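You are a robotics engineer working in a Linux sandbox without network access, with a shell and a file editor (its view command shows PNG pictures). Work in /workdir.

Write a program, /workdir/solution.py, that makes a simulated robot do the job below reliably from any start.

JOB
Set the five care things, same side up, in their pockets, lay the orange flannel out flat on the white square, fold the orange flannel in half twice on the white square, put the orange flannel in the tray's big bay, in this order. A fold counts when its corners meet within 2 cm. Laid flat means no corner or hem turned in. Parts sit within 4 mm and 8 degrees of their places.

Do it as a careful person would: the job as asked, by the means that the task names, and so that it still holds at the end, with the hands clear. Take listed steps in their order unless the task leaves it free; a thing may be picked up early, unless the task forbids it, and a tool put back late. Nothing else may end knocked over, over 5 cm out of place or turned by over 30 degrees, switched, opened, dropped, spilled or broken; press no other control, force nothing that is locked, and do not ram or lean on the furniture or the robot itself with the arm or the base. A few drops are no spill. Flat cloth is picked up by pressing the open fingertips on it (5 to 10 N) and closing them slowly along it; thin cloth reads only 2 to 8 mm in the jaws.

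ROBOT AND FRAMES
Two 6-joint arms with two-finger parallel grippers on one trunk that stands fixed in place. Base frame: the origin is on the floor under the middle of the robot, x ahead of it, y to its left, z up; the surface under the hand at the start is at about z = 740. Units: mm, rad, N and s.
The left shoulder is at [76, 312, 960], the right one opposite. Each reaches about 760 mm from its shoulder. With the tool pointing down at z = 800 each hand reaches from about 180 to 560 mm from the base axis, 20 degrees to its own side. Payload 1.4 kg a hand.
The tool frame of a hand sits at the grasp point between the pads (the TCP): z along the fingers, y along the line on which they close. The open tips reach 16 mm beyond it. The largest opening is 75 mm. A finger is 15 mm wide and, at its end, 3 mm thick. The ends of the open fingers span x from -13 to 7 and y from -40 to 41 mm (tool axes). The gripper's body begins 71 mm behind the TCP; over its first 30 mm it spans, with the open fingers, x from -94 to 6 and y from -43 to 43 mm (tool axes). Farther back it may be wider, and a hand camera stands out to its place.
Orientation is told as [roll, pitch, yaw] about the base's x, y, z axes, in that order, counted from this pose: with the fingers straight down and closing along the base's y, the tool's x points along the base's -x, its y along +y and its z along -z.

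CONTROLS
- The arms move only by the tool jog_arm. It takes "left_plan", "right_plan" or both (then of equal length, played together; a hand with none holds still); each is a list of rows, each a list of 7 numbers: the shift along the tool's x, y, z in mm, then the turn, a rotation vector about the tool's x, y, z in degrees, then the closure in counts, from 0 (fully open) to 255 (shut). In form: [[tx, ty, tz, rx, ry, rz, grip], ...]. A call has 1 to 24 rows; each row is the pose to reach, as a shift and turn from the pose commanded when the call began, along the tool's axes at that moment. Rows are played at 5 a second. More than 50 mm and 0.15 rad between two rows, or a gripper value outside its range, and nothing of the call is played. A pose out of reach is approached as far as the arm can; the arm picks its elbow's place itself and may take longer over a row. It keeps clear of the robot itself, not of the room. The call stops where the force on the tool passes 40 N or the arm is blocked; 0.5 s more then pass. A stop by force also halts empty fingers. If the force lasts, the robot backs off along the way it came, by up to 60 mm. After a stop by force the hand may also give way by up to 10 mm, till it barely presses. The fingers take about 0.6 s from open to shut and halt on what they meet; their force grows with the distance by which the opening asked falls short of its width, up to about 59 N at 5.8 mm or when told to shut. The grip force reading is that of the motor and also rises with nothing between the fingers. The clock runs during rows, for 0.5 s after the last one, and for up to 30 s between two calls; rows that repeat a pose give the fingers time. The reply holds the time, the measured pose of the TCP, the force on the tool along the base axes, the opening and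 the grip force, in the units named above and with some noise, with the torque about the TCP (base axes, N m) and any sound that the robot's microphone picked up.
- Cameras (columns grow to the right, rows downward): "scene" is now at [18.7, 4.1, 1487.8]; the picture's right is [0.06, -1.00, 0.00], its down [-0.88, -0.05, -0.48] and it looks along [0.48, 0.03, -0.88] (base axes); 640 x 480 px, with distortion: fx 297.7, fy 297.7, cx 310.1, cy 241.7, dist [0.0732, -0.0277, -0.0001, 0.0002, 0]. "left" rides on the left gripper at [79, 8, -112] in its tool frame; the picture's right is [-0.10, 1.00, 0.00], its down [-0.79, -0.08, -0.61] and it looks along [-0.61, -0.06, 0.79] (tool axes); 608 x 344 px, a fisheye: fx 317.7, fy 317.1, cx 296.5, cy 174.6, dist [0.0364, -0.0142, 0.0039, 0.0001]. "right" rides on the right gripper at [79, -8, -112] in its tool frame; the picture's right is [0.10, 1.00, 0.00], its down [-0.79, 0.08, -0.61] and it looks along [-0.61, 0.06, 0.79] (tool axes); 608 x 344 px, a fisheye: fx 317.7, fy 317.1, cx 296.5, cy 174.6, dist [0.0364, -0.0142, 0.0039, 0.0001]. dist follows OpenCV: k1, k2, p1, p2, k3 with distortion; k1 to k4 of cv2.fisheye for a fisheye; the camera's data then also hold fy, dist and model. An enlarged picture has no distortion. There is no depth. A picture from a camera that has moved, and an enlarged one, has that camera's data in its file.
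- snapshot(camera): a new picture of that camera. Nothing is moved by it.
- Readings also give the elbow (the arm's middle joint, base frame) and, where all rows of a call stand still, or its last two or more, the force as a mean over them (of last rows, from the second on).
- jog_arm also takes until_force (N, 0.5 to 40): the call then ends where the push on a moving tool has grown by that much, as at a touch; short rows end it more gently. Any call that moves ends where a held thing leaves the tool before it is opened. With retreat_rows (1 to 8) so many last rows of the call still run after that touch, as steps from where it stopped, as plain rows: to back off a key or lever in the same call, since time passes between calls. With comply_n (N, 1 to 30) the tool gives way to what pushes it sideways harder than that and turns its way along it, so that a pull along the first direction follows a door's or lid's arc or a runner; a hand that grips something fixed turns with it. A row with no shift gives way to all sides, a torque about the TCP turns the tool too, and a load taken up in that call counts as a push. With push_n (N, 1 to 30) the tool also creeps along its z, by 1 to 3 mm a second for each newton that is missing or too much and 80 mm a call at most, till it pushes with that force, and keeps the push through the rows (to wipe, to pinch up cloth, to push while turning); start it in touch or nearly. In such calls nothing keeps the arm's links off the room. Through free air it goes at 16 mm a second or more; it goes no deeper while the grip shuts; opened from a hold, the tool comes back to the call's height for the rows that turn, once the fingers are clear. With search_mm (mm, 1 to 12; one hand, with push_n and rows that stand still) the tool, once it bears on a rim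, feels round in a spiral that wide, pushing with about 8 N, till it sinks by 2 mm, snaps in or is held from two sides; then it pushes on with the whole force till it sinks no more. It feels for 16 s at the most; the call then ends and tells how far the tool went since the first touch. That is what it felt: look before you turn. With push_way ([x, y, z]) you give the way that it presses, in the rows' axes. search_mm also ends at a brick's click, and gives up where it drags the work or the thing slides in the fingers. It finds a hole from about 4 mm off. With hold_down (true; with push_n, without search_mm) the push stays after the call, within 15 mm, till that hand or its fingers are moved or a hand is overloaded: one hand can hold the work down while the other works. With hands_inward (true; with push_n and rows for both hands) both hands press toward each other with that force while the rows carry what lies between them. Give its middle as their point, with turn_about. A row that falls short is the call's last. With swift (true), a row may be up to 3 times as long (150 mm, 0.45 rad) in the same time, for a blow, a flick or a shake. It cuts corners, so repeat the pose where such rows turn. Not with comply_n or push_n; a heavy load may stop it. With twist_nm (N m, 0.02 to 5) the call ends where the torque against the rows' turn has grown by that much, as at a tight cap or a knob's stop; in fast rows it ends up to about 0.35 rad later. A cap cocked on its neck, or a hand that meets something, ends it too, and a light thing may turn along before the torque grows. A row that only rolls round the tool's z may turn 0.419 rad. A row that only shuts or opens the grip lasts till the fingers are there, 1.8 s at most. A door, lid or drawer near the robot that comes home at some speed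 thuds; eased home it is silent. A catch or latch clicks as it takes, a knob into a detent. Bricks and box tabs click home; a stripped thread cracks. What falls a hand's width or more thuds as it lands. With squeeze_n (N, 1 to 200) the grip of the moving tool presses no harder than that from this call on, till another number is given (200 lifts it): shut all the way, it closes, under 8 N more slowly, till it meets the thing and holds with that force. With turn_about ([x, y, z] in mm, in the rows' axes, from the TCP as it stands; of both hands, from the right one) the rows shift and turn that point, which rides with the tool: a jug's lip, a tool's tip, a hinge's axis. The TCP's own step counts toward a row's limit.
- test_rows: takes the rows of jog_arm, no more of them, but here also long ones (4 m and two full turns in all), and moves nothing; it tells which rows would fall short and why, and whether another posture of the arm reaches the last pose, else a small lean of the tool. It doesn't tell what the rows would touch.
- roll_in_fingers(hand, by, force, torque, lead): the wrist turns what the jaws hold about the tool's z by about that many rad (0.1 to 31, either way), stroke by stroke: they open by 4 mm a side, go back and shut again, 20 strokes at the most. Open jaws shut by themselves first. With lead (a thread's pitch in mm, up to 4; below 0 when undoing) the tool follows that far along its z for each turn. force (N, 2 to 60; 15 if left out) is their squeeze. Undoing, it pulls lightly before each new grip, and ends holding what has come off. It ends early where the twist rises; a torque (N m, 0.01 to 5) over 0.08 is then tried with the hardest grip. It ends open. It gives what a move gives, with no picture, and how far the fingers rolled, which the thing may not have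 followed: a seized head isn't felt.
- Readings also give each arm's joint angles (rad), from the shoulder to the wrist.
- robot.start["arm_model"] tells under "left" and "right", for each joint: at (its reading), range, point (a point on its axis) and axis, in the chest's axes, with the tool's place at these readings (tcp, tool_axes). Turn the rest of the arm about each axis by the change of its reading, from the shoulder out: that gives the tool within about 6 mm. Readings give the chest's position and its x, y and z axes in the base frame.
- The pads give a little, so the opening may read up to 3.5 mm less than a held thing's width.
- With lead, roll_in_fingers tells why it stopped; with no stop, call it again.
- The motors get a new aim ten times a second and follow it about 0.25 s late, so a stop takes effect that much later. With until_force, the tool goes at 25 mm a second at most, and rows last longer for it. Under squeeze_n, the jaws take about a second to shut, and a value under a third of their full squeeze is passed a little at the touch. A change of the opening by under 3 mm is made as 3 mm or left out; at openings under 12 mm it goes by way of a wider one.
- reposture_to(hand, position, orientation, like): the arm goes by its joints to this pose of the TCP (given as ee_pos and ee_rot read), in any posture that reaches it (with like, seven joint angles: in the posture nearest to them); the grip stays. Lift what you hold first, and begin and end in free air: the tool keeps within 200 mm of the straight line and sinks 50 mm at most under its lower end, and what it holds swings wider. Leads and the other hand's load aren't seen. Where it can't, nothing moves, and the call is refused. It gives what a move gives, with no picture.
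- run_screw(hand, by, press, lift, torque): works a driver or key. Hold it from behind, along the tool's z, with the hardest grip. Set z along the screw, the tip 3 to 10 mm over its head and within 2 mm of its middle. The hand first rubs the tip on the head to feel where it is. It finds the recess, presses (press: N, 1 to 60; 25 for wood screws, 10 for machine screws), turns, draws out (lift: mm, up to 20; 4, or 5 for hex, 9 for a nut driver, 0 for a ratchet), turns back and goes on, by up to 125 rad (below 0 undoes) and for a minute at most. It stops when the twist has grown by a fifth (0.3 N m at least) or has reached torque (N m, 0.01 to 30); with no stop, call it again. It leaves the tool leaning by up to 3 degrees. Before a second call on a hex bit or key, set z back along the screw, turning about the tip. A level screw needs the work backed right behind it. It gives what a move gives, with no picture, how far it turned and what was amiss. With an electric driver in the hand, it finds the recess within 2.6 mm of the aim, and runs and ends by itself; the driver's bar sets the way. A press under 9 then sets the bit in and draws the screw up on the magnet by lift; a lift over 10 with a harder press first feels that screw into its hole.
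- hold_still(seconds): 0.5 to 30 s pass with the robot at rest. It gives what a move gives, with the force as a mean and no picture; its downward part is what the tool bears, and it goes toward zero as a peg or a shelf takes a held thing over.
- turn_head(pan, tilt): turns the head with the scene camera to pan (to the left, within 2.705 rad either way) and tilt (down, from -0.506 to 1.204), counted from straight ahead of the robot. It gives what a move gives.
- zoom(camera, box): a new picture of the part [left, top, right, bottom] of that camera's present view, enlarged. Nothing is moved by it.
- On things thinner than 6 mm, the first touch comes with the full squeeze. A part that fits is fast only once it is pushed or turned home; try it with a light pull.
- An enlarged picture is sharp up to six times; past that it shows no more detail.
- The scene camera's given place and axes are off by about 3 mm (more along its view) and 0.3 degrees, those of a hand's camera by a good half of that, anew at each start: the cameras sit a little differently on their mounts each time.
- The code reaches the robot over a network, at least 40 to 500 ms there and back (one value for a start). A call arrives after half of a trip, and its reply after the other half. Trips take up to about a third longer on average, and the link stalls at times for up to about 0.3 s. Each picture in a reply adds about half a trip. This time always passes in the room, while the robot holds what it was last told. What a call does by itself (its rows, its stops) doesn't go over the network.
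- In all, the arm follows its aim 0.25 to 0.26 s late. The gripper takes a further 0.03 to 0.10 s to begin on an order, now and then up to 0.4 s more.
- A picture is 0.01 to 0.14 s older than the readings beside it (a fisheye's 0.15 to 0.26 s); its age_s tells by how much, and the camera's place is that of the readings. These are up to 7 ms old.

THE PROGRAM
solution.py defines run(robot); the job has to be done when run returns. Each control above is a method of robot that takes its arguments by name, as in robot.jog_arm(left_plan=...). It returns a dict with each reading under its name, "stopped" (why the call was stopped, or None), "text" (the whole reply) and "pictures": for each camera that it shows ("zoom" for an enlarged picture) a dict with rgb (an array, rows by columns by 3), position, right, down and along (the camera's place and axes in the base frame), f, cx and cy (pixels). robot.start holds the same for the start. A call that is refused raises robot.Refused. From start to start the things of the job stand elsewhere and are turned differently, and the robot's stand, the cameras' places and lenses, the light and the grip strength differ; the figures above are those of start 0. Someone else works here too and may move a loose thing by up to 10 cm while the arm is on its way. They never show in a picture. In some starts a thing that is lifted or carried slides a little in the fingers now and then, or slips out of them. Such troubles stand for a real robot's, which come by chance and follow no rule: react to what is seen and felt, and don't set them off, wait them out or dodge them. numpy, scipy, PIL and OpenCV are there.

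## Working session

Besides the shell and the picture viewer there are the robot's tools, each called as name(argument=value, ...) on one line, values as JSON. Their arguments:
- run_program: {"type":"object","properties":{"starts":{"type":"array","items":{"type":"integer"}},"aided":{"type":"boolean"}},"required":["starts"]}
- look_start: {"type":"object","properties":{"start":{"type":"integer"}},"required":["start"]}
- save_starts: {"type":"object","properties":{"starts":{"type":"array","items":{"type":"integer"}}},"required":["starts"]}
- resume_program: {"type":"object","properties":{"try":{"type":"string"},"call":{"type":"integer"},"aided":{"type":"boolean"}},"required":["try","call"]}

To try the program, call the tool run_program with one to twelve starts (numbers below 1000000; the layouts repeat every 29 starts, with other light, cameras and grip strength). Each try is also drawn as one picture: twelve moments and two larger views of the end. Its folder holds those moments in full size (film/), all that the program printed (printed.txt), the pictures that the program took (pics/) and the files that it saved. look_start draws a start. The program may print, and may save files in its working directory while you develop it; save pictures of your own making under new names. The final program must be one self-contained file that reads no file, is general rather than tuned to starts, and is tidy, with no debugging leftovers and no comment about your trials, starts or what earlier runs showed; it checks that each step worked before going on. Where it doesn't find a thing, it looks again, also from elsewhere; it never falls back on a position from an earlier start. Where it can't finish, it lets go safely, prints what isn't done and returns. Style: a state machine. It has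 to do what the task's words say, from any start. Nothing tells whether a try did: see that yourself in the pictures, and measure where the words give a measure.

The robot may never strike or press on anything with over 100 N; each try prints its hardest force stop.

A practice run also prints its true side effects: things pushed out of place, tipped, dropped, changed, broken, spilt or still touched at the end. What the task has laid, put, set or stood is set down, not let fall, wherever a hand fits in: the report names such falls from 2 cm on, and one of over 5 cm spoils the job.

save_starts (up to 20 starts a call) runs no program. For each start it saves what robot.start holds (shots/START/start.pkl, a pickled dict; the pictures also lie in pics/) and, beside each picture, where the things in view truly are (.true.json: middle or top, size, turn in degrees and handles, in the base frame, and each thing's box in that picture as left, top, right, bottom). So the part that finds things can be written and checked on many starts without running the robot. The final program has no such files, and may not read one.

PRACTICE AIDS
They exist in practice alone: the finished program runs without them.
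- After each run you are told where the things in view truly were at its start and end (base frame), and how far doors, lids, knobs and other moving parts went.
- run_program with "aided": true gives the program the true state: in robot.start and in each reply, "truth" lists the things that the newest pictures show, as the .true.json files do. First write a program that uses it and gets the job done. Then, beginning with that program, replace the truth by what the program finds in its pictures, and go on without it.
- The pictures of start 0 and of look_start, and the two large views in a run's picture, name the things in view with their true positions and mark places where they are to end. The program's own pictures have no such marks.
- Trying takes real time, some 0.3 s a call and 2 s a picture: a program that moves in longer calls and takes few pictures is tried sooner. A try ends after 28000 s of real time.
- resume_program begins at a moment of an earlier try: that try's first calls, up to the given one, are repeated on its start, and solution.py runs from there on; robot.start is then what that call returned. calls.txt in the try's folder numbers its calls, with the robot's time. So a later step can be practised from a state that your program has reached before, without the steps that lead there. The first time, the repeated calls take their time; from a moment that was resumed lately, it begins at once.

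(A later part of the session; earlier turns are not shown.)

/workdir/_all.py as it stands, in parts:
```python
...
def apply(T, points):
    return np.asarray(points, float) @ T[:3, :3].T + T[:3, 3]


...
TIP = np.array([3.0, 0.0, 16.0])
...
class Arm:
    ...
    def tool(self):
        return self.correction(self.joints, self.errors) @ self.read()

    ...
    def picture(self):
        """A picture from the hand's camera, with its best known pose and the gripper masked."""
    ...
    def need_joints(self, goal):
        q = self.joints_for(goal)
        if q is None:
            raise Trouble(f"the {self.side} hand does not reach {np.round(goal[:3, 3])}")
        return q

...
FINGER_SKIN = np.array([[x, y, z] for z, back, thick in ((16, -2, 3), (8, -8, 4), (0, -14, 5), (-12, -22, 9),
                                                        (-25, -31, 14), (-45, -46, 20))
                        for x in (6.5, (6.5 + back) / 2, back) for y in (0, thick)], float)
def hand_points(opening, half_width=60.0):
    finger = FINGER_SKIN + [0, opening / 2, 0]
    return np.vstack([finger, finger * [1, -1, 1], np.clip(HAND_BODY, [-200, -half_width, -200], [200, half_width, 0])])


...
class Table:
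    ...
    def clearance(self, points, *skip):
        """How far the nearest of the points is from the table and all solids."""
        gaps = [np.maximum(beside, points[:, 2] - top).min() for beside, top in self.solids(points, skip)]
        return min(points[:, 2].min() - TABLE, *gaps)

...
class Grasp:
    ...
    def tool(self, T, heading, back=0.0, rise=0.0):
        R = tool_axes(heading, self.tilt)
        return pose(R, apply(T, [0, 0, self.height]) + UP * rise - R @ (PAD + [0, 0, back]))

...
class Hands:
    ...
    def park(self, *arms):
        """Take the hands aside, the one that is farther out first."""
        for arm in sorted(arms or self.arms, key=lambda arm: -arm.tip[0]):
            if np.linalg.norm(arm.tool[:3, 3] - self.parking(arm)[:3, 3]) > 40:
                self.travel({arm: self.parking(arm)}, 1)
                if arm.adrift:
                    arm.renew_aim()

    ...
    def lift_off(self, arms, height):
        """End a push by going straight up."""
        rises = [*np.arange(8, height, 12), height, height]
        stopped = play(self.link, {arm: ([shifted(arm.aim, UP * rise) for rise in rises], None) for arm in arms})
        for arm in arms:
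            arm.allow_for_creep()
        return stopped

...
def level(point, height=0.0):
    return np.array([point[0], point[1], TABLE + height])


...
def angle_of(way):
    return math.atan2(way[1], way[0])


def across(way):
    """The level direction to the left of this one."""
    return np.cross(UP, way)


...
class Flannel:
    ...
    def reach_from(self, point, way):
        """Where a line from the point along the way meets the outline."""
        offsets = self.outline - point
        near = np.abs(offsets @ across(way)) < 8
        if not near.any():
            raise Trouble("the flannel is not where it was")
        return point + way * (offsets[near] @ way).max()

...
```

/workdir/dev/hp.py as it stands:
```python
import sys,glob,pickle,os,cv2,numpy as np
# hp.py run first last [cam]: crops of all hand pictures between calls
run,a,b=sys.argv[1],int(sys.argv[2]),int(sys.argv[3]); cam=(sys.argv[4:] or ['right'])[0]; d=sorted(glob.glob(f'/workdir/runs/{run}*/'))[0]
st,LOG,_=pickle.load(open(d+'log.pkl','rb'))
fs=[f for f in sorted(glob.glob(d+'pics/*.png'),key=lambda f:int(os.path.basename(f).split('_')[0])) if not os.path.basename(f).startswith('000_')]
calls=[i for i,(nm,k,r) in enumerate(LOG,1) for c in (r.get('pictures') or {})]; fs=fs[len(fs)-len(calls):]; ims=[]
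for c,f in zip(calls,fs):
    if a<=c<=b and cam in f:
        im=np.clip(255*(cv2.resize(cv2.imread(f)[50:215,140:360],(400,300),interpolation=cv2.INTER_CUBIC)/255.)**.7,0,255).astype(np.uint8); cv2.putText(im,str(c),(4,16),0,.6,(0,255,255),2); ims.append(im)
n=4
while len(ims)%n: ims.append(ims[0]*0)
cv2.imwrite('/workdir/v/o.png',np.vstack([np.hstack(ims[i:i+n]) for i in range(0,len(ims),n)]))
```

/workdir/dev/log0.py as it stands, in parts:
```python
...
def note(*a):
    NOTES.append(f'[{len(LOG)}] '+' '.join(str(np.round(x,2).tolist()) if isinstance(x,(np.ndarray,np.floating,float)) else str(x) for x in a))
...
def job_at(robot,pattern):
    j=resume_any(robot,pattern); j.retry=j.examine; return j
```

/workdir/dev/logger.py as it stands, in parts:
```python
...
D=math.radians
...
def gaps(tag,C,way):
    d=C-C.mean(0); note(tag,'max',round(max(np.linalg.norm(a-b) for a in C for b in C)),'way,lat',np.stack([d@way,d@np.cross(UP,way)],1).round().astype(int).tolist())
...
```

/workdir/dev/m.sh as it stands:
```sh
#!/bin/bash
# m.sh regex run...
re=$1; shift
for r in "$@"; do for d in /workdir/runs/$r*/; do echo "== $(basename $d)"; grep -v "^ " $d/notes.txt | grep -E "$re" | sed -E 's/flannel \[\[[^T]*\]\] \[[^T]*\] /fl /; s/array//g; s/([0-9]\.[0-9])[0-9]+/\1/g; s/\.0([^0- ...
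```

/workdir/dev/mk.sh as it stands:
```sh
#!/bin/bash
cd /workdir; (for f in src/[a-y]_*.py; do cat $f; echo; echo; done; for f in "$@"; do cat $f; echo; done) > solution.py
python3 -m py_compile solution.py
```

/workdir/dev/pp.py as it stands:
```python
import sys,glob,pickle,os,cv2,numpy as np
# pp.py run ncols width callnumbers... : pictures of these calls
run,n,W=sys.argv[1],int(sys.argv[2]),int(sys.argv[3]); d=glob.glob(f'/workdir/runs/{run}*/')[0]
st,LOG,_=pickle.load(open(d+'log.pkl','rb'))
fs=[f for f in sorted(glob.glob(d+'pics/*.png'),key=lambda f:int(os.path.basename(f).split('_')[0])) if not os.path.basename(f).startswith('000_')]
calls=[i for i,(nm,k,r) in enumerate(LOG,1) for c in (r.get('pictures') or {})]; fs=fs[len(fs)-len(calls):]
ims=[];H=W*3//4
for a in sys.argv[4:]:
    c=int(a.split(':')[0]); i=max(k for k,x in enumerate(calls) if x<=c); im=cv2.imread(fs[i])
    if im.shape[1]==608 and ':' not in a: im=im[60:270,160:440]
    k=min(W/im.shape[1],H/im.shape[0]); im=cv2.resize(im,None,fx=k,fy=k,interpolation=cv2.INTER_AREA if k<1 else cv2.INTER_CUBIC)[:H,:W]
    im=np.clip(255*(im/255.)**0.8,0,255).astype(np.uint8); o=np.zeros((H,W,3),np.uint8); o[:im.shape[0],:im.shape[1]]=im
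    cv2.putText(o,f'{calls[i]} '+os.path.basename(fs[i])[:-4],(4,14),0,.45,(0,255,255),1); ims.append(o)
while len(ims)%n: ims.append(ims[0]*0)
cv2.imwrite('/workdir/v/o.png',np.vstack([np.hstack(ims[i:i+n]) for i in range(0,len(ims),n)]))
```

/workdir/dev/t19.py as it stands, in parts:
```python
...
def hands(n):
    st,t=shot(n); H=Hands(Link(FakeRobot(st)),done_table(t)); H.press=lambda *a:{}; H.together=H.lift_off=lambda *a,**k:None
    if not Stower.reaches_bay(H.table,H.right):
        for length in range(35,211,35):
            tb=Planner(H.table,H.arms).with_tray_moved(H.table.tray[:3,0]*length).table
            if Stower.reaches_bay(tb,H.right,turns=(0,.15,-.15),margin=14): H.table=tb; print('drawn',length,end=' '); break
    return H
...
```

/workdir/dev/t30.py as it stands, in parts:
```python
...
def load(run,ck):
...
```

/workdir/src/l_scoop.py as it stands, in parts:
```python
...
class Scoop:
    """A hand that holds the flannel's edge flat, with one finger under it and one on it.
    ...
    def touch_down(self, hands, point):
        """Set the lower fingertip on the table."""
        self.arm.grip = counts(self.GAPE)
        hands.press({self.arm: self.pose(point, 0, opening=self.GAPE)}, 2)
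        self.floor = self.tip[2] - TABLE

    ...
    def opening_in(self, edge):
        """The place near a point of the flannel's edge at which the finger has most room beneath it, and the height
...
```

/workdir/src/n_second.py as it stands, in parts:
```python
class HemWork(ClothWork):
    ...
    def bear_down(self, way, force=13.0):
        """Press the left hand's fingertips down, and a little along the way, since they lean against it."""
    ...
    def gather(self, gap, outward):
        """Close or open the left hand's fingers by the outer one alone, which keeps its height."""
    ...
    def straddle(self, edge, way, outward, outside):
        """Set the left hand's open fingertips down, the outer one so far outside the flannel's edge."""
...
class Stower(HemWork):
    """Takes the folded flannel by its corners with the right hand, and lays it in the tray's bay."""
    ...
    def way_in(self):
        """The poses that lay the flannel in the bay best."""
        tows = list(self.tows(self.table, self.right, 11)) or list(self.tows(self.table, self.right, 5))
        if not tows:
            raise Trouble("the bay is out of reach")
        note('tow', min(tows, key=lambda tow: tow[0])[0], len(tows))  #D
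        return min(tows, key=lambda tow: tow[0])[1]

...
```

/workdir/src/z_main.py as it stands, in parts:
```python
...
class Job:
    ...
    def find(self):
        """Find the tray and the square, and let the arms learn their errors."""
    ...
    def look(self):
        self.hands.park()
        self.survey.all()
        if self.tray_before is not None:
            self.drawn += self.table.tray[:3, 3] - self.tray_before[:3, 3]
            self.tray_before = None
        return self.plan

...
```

View /workdir/v/o.png

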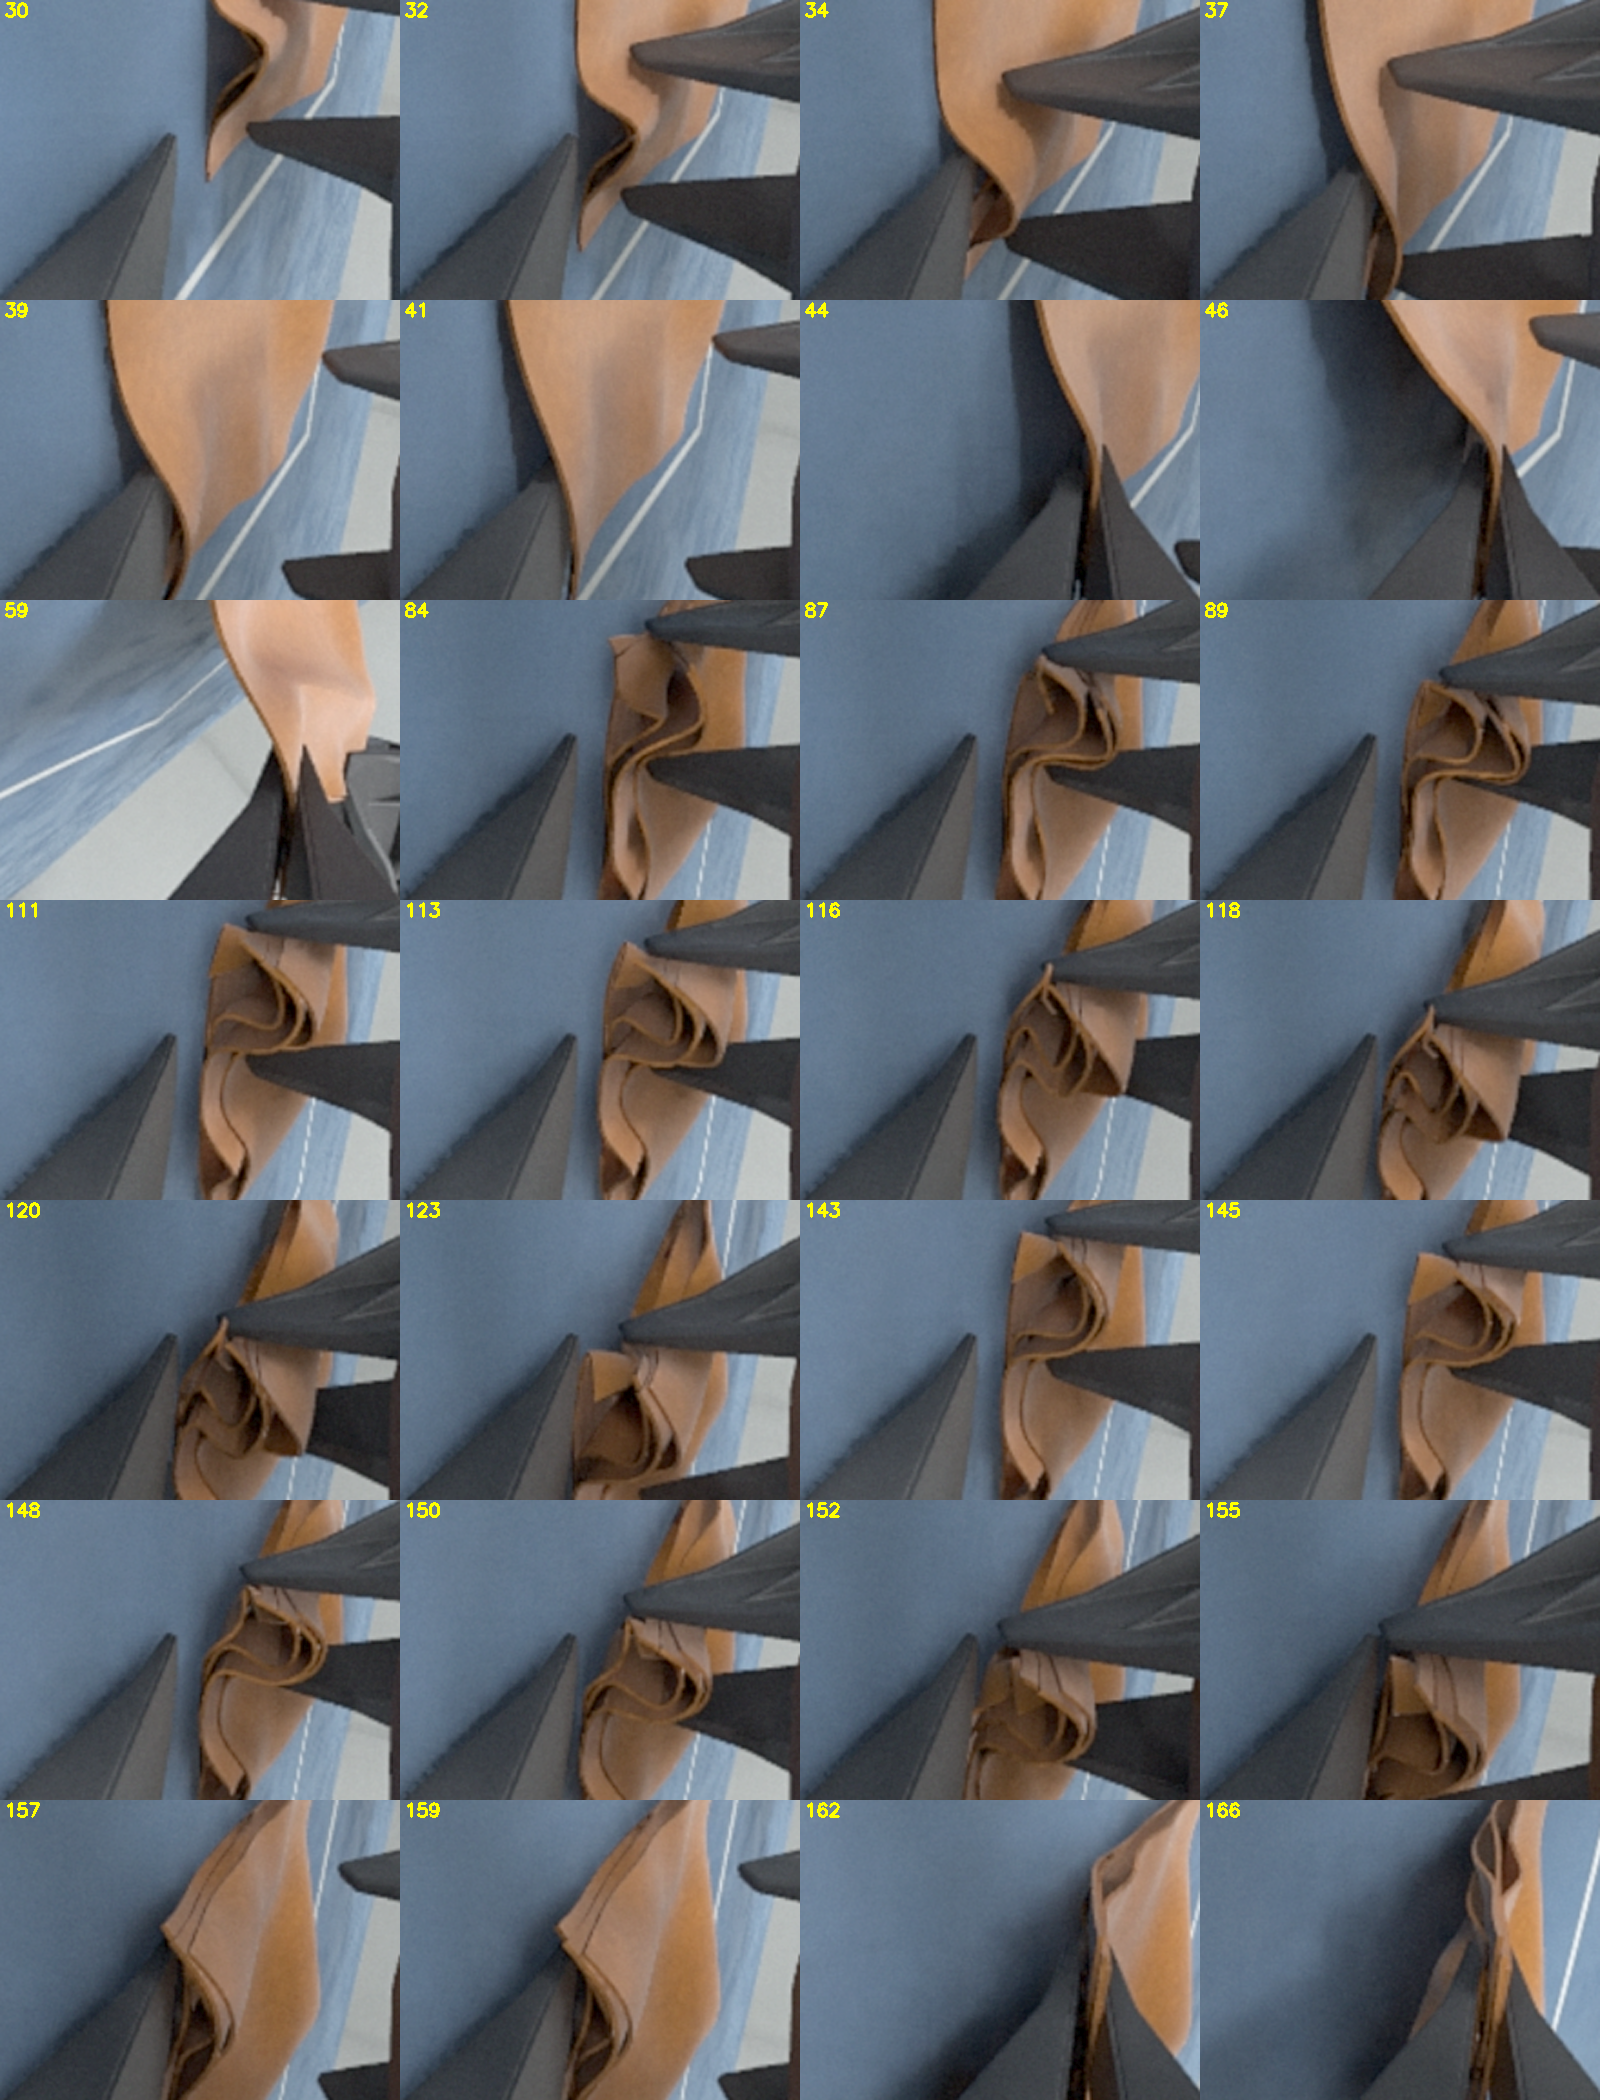

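```bash
cd /workdir && ls -t dev | head -40; sed -n '147,260p' dev/n_141.py; for r in 12[5-9] 13[0-9] 14[0-4]; do for d in runs/$r*/; do echo "$(basename $d): $(grep -o 'TRUE2 max [0-9]*' $d/notes.txt 2>/dev/null | cut -d' ' -f3 | tr '\n' ' ') | $(grep -o 'shut right [0-9.]*' $d/notes.txt 2>/dev/null| cut -d' ' -f3 | tr '\n' ' ')"; done; done
```

```text
hp.py
log0.py
t32.py
c3.py
t31.py
t30.py
pp.py
t21.py
c2.py
t22.py
n_141.py
main.py
sub.py
n_140.py
n_133.py
data.py
t20.py
n_129.py
t19.py
t18.py
t17.py
l_126.py
m_126.py
t16.py
tr.py
t15.py
page_folder.py
c1.py
t14.py
t13.py
spin_folder.py
calls.py
t12.py
t11.py
tent_folder.py
walls.py
m.sh
rot.py
cs.sh
pinch2_folder.py
class Stower(HemWork):
    """Takes the folded flannel with the right hand, and lays it in the tray's bay."""

    GAPS, BACK, FLAP, LEAST = (68, 46, 38), 36.0, 32.0, 2.8
    LIFT = ((8, 40, 0.6), (35, 90, 0.8), (60, 140, 1.0), (60, 195, 1.0))
    TOW = ((66, 195, 1.0), (66, 140, 1.0), (62, 116, 1.0), (40, 94, 0.9), (12, 66, 0.8), (-18, 38, 0.7), (-36, 19, 0.7), (-46, 11, 0.7))

    @classmethod
    def tow(cls, table, arm, aside=0.0, margin=11):
        """The side for the hand's camera and the poses that lay the hanging flannel in the bay; None if that is out of reach."""
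        for turn, side, quarter in itertools.product((0, 0.15, -0.15, 0.3, -0.3), (-1, 1), (0, 1, -1)):
            scoop = Scoop(arm, wrap(yaw_of(table.tray), math.pi / 2) + quarter * math.pi / 2 + turn, side)
            tools = scoop.track(table, level(apply(table.tray, BAY_CENTRE)) + across(scoop.way) * aside, cls.TOW, margin)
            if tools:
                return side, tools
        return None

    @classmethod
    def reaches_bay(cls, table, arm, spare=12.0):
        """Whether the bay will be in reach, with some spare, when all things sit in their pockets."""
        full = copy.copy(table)
        full.tray = shifted(table.tray, toward(arm.bearing(table.tray[:3, 3])) * spare)
        full.things = [Thing(kind, full.pocket_pose(pocket), pocket) for kind in KINDS for pocket in kind.pockets]
        return cls.tow(full, arm) is not None

    def way_in(self, aside=0.0):
        way = self.tow(self.table, self.right, aside) or self.tow(self.table, self.right, aside, 5)
        if way is None:
            raise Trouble("the bay is out of reach")
        return way

    def turn_packet(self, flannel, quarters):
        """Spin the flannel under the open left hand, and draw it to where the right hand has room at its side."""
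        side = self.way_in()[0]

        def awkwardness(place):
            scoops = [Scoop.find(self.table, self.right, place + [0, aside, 0], toward(math.pi / 2), side, [0]) for aside in (-63, -78)]
            lifts = None not in scoops and scoops[0].track(self.table, place + [0, -43, 0], self.LIFT, 11)
            return scoops[1].dip + np.linalg.norm(place - level([355, 150])) / 1000 if lifts else math.inf

        places = sorted((level([x, y]) for x in (330, 355, 380) for y in range(120, 271, 30)), key=awkwardness)
        middle, turn = flannel.middle, quarters * math.pi / 2 - flannel.turn
        hold = unit(flannel.corners[0] - middle) * 12
        spins = ([fingertips(middle + (place - middle) * s + rot_z(turn * s) @ hold, 0, flannel.turn + yaw + turn * s)
                  for s in np.linspace(0, 1, 7)] for place in places for yaw in (math.pi / 4, -math.pi / 4))
        spin = next((tools for tools in spins if all(hand_is_clear(self.table, self.left, tool, 75) for tool in tools)), None)
        if spin is None:
            raise Trouble("the flannel is out of reach")
        self.left.grip = counts(75)
        self.draw_along({self.left: spin}, 8)

    def pin(self, point, way):
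        """Hold the flannel down with the left hand's fingertips, which lean along the way."""
        self.left.grip = counts(5)
        options = sorted(itertools.product((0, 0.3, 0.6, 0.9), (0.6, 0.45, 0.75, 0.3)), key=lambda option: option[0] + abs(option[1] - 0.6))
        tools = (fingertips(point, 0, angle_of(way) + turn, tilt) for turn, tilt in options)
        tool = next((tool for tool in tools if self.clear(self.left, tool) and self.clear(self.left, shifted(tool, UP * 50))), None)
        if tool is None:
            raise Trouble("the flannel is out of reach")
        self.hands.press({self.left: tool}, 4)

    def clamp_crease(self, flannel, depth, side):
        way = across(flannel.along)
        crease = flannel.reach_from(flannel.middle, -way)
        scoop = Scoop.find(self.table, self.right, crease, way, side, (0, 0.1, -0.1, 0.2, -0.2))
        if scoop is None:
            raise Trouble("the flannel is out of reach")
        self.pin(crease + way * 40, -way)
        scoop.touch_down(self.hands, crease - scoop.way * 18)
        scoop.slide(crease + scoop.way * depth)
        self.hands.lift_off([self.left], 45)
        if not scoop.clamp(self.LEAST):
            raise Trouble("the flannel's crease was not caught")
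        return scoop

    def stow(self, flannel, depth):
        side, tow = self.way_in()
        self.lay_in_bay(self.clamp_crease(flannel, depth, side), tow)

    def lay_in_bay(self, scoop, tow):
        self.hands.park(self.left)
        lift = scoop.track(self.table, level(scoop.tip), self.LIFT, 5)
        if lift is None:
            raise Trouble("the flannel is out of reach")
        self.carry([{self.right: lift[0]}], 10, 3)
        if scoop.leaves_layer():
            raise Trouble("a layer of the flannel was missed")
        self.carry([{self.right: tool} for tool in lift[1:]], 14, 1)
        if FILM: snap(self.right.tip, 120)  #D
        self.carry([{self.right: tow[0]}], 22, 5)
        self.carry([{self.right: tool} for tool in tow[1:]], 10, 2)
        if FILM: snap(self.right.tip, 140)  #D
        self.let_go(self.right)

    def out_of_bay(self, flannel):
        """The shift that would bring all of the flannel inside the bay's walls."""
        points = apply(inverse(self.table.tray), flannel.view.on_plane(flannel.pixels, TABLE + BAY_FLOOR + 8)) - BAY_CENTRE
        beyond = np.maximum(np.array([points.max(0), -points.min(0)])[:, :2] - np.array(BAY_SIZE) / 2, 0)
        return self.table.tray[:3, :2] @ (beyond[1] - beyond[0])
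125_start6: 69 32  | 2.4 
126_start6: 26 12  | 2.4 
127_start6: 12  | 
128_start6: 12 15  | 
129_start6: 12 15 26 28 29  | 8.2 3.4 
130_start6: 12 13  | 3.1 
131_start6: 12 18  | 3.4 
132_start6: 12 18 84 75 50  | 3.7 
133_start6: 12 14 25 40 32  | 3.7 
134_start6: 12 15 14 49 47 48  | 3.1 
135_start6: 12 70  | 2.7 
136_start6: 12 13  | 
137_start6: 12 14 12  | 3.1 
138_start6: 12 14 13 36 39 40 41 37 24 31 25  | 3.4 3.1 3.4 
139_start6: 12 14  | 3.1 
140_start6: 12 19  | 
141_start22: 14 14 14 14 14 13 13 13 13 12 13 13 13 12 12 12 12 12  | 2.4 2.4 
141_start3: 8 10 8 80  | 2.1 2.5 2.7 3.2 
142_start3: 8 6 6 7 6 6 6  | 
143_start3: 8 7  | 
144_start3: 8 7  | 
```

```bash
cd /workdir && cat > dev/c4.py <<'E'
def probe(f,force,step,outside,gaps=(50,)):
    f.STEP=step; fl=f.look(); left,way=f.left,across(fl.along); outward,corner=-fl.along,fl.corners[0]
    hem=fl.reach_from(corner-outward*20,-way); edge=fl.reach_from(hem+way*f.BACK,outward)
    scoop=Scoop.find(f.table,f.right,hem,way)
    f.straddle(edge,way,outward,outside); note('PROBE',force,step,left.tip)
    for gap in gaps:
        f.bear_down(way,force); f.gather(gap,outward)
        hem=level(left.tip)-way*f.BACK
        if gap==gaps[0]: scoop.touch_down(f.hands,hem-scoop.way*20)
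        scoop.opening_in(hem)
    f.gather(66,outward); f.right.picture(); f.hands.lift_off([left,f.right],45); f.hands.park()
@guarded
def run(robot):
    j=job_at(robot,'141_start3/ck_spin.pkl'); f=Stower(j.hands,j.head)
    probe(f,18,2.0,-10,(50,42)); probe(f,28,2.5,-10,(48,40)); f.look()
E
dev/mk.sh dev/log0.py src/z_main.py dev/c4.py
```

```text
(no output)
```

resume_program(try="141_start3", call=438, aided=true)

```text
start 3: the program ran to its end; ended at 1020 s after 55 calls; force stops 0; side effects: none; picture: runs/151_start3/film.png
truly, at the start (base frame, mm): wooden care tray middle [393.0, -189.0, 751.0], turned 90.0 degrees; small wax tin middle [714.0, 284.0, 753.0], turned 76.0 degrees; crepe eraser middle [557.0, -420.0, 754.0], turned 129.0 degrees; small wax tin middle [250.0, -471.0, 753.0], turned -49.0 degrees; cream jar middle [355.0, 362.0, 764.0], turned -156.0 degrees; welt brush middle [430.0, 504.0, 758.0], turned 4.0 degrees; orange flannel middle [491.0, 185.0, 749.0], its own corners [[398.0, 99.0, 741.0], [533.0, 30.0, 743.0], [588.0, 272.0, 741.0], [446.0, 336.0, 741.0]], 57% lying open; white square top [347.0, 180.0, 740.0], turned -90.0 degrees; tray's big bay top [393.0, -255.0, 745.0], turned 90.0 degrees
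truly, at the end (base frame, mm): wooden care tray middle [381.0, -241.0, 751.0], turned 91.0 degrees; small wax tin middle [450.0, -172.0, 762.0], turned -15.0 degrees; crepe eraser middle [310.0, -110.0, 763.0], turned 91.0 degrees; small wax tin middle [313.0, -175.0, 762.0], turned 22.0 degrees; cream jar middle [379.0, -175.0, 773.0], turned 106.0 degrees; welt brush middle [417.0, -107.0, 767.0], turned -89.0 degrees; orange flannel middle [341.0, 120.0, 746.0], its own corners [[296.0, 60.0, 741.0], [295.0, 58.0, 743.0], [288.0, 61.0, 745.0], [286.0, 61.0, 746.0]], 25% lying open; white square top [347.0, 180.0, 740.0], turned -90.0 degrees; tray's big bay top [382.0, -307.0, 745.0], turned 91.0 degrees
```

```bash
cd /workdir; dev/m.sh 'PROBE|borne|TROUBLE|flannel|opening|gathered|Error' 151; python3 dev/hp.py 151 0 999
```

```text
== 151_start3
[2] fl 126 TRUE2 max 8 rel [1,-3] [-2,1] [-4,2] at [278,65,741]
[7] PROBE 18 2 [316.2,90.3,744.4]
[7] borne [0,0.8,3.5] [0,0.2,-0]
[8] borne [0.6,2.1,8.7] [0,0.2,-0]
[9] borne [0,2.6,10.2] [0,0.3,-0]
[10] borne [-0.6,4.2,14.7] [-0,0.4,-0.1]
[11] gathered 49.4 [319.4,88.9,742.9] [-4.3,1.8,11.3]
[15] opening 10 8.2 [-1,-0.5,-0.5,0,0.5,1.5,2,2.5,3,4,5.5,7.5,10,8,2.5,0.5,0,0.5,5] 20.8
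[15] borne [-3.7,1.4,10.2] [-0,0,0]
[16] borne [-2.7,2,14.7] [-0,0.1,0]
[17] gathered 42.3 [323.4,87.7,743] [-1.5,0.2,10.1]
[18] opening 6 6.6 [-1,-0.5,0,0,1,1,2,3,3.5,4.5,5.5,8,7.5,2,1,1.5,4.5,7,9.5] 18.0
[19] gathered 65.9 [328.4,85.7,745.4] [1.1,1.2,8.7]
[27] fl 125 TRUE2 max 10 rel [0,-3] [-7,-1] [-9,-1] at [290,61,741]
[32] PROBE 28 2.5 [322.2,85,744.5]
[32] borne [-0.8,1,3.4] [-0,0.1,-0]
[33] borne [-0.3,1.8,8.6] [0,0.2,-0]
[34] borne [-0.8,4.6,14.4] [-0,0.3,-0]
[35] borne [-1.9,5.6,18.8] [-0,0.4,-0.1]
[37] gathered 47 [327.4,80.6,741.9] [-4.4,4.4,19.5]
[41] opening 9 8.3 [-1,-1,-0.5,0,0.5,1.5,2,3,4,5,6.5,8.5,11,6,4.5,4.5,5.5,8.5,10.5] 17.7
[41] borne [-3.5,2.8,18.9] [-0,0.1,0]
[42] borne [-4.9,3.1,21.8] [-0,0.1,0]
[43] borne [-5,3,20.9] [-0,0.1,0]
[44] borne [-5.2,3.8,24.2] [-0,0,0]
[45] gathered 40 [329.7,79.5,741.4] [-4.6,3.8,22]
[46] opening 10 9.1 [-1,-1,-0.5,0,0.5,1,1.5,2.5,4,6,7.5,9,11,8,6,5.5,6.5,9,11.5] 15.4
[47] gathered 65.4 [337.7,78.5,743.7] [1.4,4.6,17.8]
[55] fl 124 TRUE2 max 11 rel [-1,-2] [-8,1] [-10,1] at [296,60,741]
```

View /workdir/v/o.png

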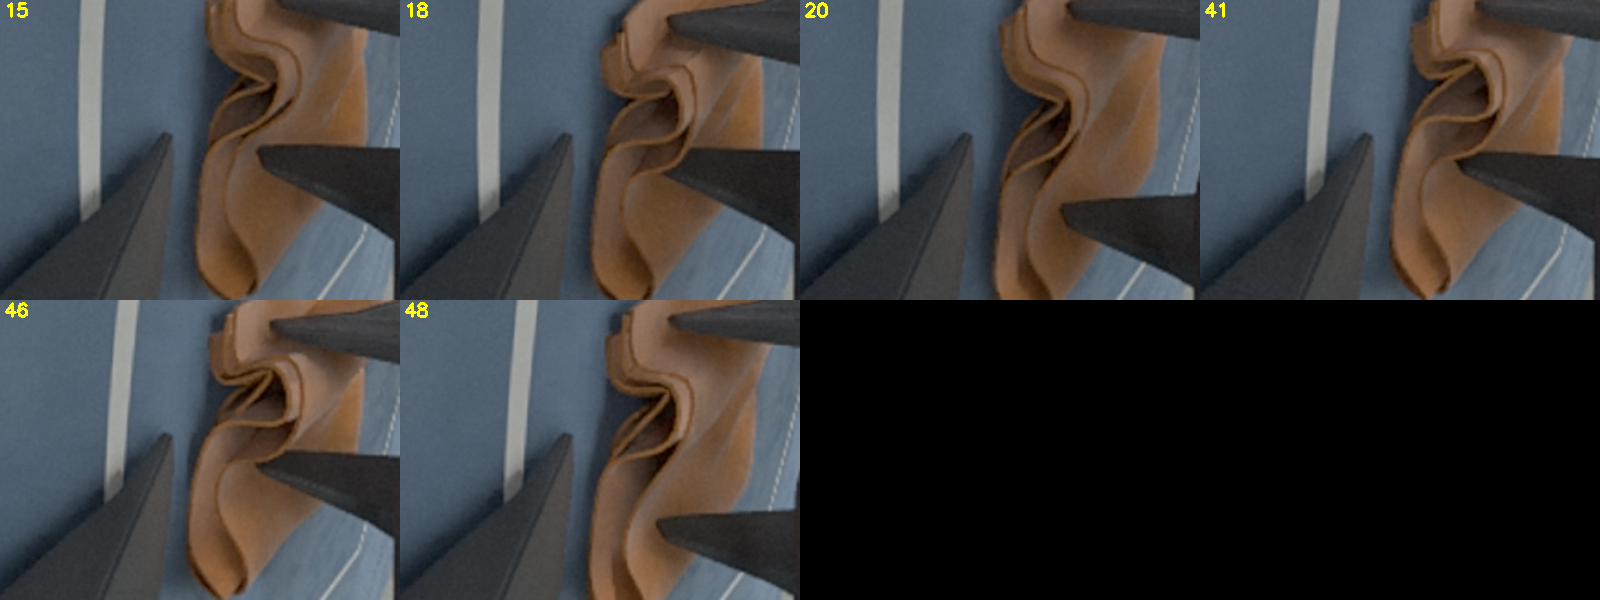

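```bash
cd /workdir && cat > dev/t33.py <<'E'
from t30 import *
np.set_printoptions(suppress=True,precision=0,linewidth=200)
def dense(op):
    P=hand_points(op); F=P[:2*len(FINGER_SKIN)].reshape(2,6,-1,3)
    F=np.concatenate([F[:,:-1]+(F[:,1:]-F[:,:-1])*s for s in np.linspace(0,1,5)],1).reshape(-1,3)
    return np.vstack([F,P[2*len(FINGER_SKIN):]])
for run,cs in (('150_start128',(31,33,36,117,119,121,122,151,154)),('149_start128',(82,145))):
    j,goto,LG=load(run,run+'/ck_stow.pkl'); L,R=j.hands.arms
    for c in cs:
        goto(c); A,B=dense(L.opening),dense(R.opening); D=np.linalg.norm(apply(L.tool,A)[:,None]-apply(R.tool,B),axis=-1); i,k=np.unravel_index(D.argmin(),D.shape)
        s=Scoop(R,0); print(run,c,'gap',L.opening,'d',D.min().round(1),'L',A[i],'R',B[k],'lower tip rel left',s.tip-L.tip,'tilt',np.degrees(np.arccos(-L.tool[2,2])).round(),'dip',np.degrees(np.arcsin(-R.tool[2,2])).round(),'head',np.degrees(angle_of(R.tool[:3,2])).round(),R.force)
E
cd dev; python3 t33.py
```

```text
150_start128 31 gap 47.2 d 12.2 L [-35. -24. -30.] R [ 6. 32. 16.] lower tip rel left [-11. -26.   4.] tilt 40.0 dip 18.0 head 89.0 [-2. -3.  3.]
150_start128 33 gap 47.2 d 7.0 L [-38. -24. -35.] R [ 6. 33.  6.] lower tip rel left [-14.  -9.   4.] tilt 40.0 dip 18.0 head 90.0 [-1. -4.  4.]
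150_start128 36 gap 62.2 d 12.2 L [-38. -31. -35.] R [ 6. 29. -3.] lower tip rel left [-15.   1.   5.] tilt 39.0 dip 18.0 head 89.0 [-1. -6.  4.]
150_start128 117 gap 29.6 d 12.7 L [-38. -15. -35.] R [-2. 32. 16.] lower tip rel left [-25. -32.   5.] tilt 39.0 dip 18.0 head 91.0 [ 1. -2.  2.]
150_start128 119 gap 29.8 d 4.9 L [-38. -15. -35.] R [-2. 32. 16.] lower tip rel left [-27. -23.   5.] tilt 39.0 dip 18.0 head 92.0 [  3. -27.   5.]
150_start128 121 gap 61.7 d 4.5 L [-38. -31. -35.] R [ 2. 31. 16.] lower tip rel left [-42. -24.   1.] tilt 39.0 dip 18.0 head 93.0 [  2. -22.   4.]
150_start128 122 gap 62.2 d 4.8 L [-35. -31. -30.] R [-2. 28. 16.] lower tip rel left [-44. -24.   0.] tilt 39.0 dip 17.0 head 94.0 [  3. -42.   7.]
150_start128 151 gap 30.9 d 3.5 L [-38. -15. -35.] R [-1. 33.  8.] lower tip rel left [-21. -14.   4.] tilt 39.0 dip 18.0 head 98.0 [ 1. -5.  5.]
150_start128 154 gap 61.9 d 1.0 L [  2. -34.  14.] R [  6. -32.  16.] lower tip rel left [-30.  -3.   1.] tilt 39.0 dip 18.0 head 98.0 [ 1. -4.  4.]
149_start128 82 gap 30.7 d 2.7 L [-38. -15. -35.] R [ 6. 33. 10.] lower tip rel left [ -9. -13.   6.] tilt 40.0 dip 18.0 head 90.0 [-2. -2.  3.]
149_start128 145 gap 47.0 d 1.9 L [-38. -24. -35.] R [ 6. 29. 10.] lower tip rel left [-25. -12.   5.] tilt 39.0 dip 18.0 head 94.0 [ 0. -3.  3.]
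```

```bash
cd /workdir && cat > dev/t34.py <<'E'
from t30 import *
np.set_printoptions(suppress=True,precision=2,linewidth=200)
j,goto,LG=load('150_start128','150_start128/ck_stow.pkl'); L,R=j.hands.arms
tow=Stower(j.hands,j.head).way_in()
for t in tow[-4:]: print('plan',R.need_joints(t),apply(t,TIP))
for c in range(168,177):
    if LG[c-1][0]!='jog_arm': print(c,LG[c-1][0]); continue
    goto(c); print(c,R.joints,R.tip,R.force,j.table.clearance(apply(R.tool,hand_points(5,46)),'cloth'),[l for l in LG[c-1][2]['text'].split('\n') if 'reach' in l or 'stop' in l])
print(R.kin.range)
E
cd dev; python3 t34.py; cd ..; python3 dev/pp.py 150 3 600 171:f 177:f 178:f 179:f 183:f 184:f; grep -n "def overview" -A22 src/f_scene.py; grep -n "def cloth_mask" -A12 src/*.py
```

```text
plan [ 0.04  0.65  1.97 -0.26  1.62  1.65] [ 594.61 -240.92  807.05]
plan [ 0.08  0.66  2.   -0.21  1.64  1.68] [ 568.33 -225.79  778.93]
plan [0.1  0.72 1.84 0.1  1.62 1.71] [ 554.88 -216.21  759.68]
plan [0.1  0.76 1.74 0.25 1.61 1.73] [ 549.16 -210.96  751.54]
168 zoom
169 [-0.    0.75  1.1   0.69  1.57  1.59] [ 656.4  -254.51  929.81] [-3.4  0.3 -0.8] 157.34133556394409 ['stops so far: 1, the hardest at 40 N']
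170 [-0.    0.75  1.09  0.69  1.57  1.59] [ 656.36 -255.04  929.59] [-3.85 -0.06 -1.01] 157.30980835604385 ['stops so far: 1, the hardest at 40 N']
171 [0.01 0.68 1.68 0.11 1.59 1.61] [ 618.12 -250.57  828.04] [2.  0.3 1.1] 62.69833004218083 ['stops so far: 1, the hardest at 40 N']
172 zoom
173 [0.1  0.76 1.74 0.17 1.62 1.71] [ 566.82 -210.5   760.25] [-1.58 -0.67  5.7 ] 12.860988789421754 ['stops so far: 1, the hardest at 40 N']
174 [0.11 0.74 1.83 0.05 1.62 1.73] [ 563.07 -209.57  758.27] [ 3.47 -1.01  6.56] 10.558634215596157 ['stops so far: 1, the hardest at 40 N']
175 zoom
176 [0.11 0.56 1.88 0.31 1.62 1.74] [ 517.87 -212.75  797.02] [ 1.4  0.5 -0.4] 26.277937792587352 ['stops so far: 1, the hardest at 40 N']
[[-2.58  3.02]
 [-1.54  2.06]
 [ 0.03  3.05]
 [-1.54  1.54]
 [ 0.03  3.11]
 [-2.06  2.06]]
106:    def overview(self):
107-        self.wide = View(self.link.call("snapshot", camera="scene")["pictures"]["scene"])
108-        self.wide.T = self.error @ self.wide.T
109-        self.wide.table = table_colour(self.wide)
110-        return self.wide
111-
112-    def close_up(self, points):
113-        """An enlarged picture that shows all these points."""
114-        pixels = self.wide.project(np.asarray(points, float))
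115-        low, high = pixels.min(0), pixels.max(0)
116-        half = min(79, math.ceil(max(14, *((high - low) / [8, 6] + 1)))) * np.array([4, 3])
117-        middle = np.clip((low + high) / 2, half, [640, 480] - half).round()
118-        box = [int(v) for v in (*(middle - half), *(middle + half))]
119-        view = View(self.link.call("zoom", camera="scene", box=box)["pictures"]["zoom"])
120-        view.T, view.table = self.error @ view.T, self.wide.table
121-        return view
122-
123-    def close_up_of(self, T, size, margin=20):
124-        return self.close_up(apply(T, [[x * (size[0] / 2 + margin), y * (size[1] / 2 + margin), 10]
125-                                       for x in (-1, 1) for y in (-1, 1)]))
126-
127-    def guess_tray(self):
128-        grid = ground_grid(self.TABLE_LOW, self.TABLE_HIGH, TABLE + 14, 5.0)
src/f_scene.py:24:def cloth_mask(view, grow=0):
src/f_scene.py-25-    colours = tints(view)
src/f_scene.py-26-    mask = (colours[..., 0] > 0.6) & (colours[..., 1] < -0.68) & (colours[..., 0] - colours[..., 1] > 1.32)
src/f_scene.py-27-    return cv2.dilate(np.uint8(mask) * 255, np.ones((2 * grow + 1,) * 2))
src/f_scene.py-28-
src/f_scene.py-29-
src/f_scene.py-30-def ground_grid(low, high, z, step):
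src/f_scene.py-31-    x, y = np.meshgrid(np.arange(low[0], high[0], step), np.arange(low[1], high[1], step), indexing="ij")
src/f_scene.py-32-    return np.dstack([x, y, np.full_like(x, z)])
src/f_scene.py-33-
src/f_scene.py-34-
src/f_scene.py-35-def from_above(view, image, grid):
src/f_scene.py-36-    """What an image of the view shows at the points of a grid; nought where they are out of sight."""
```

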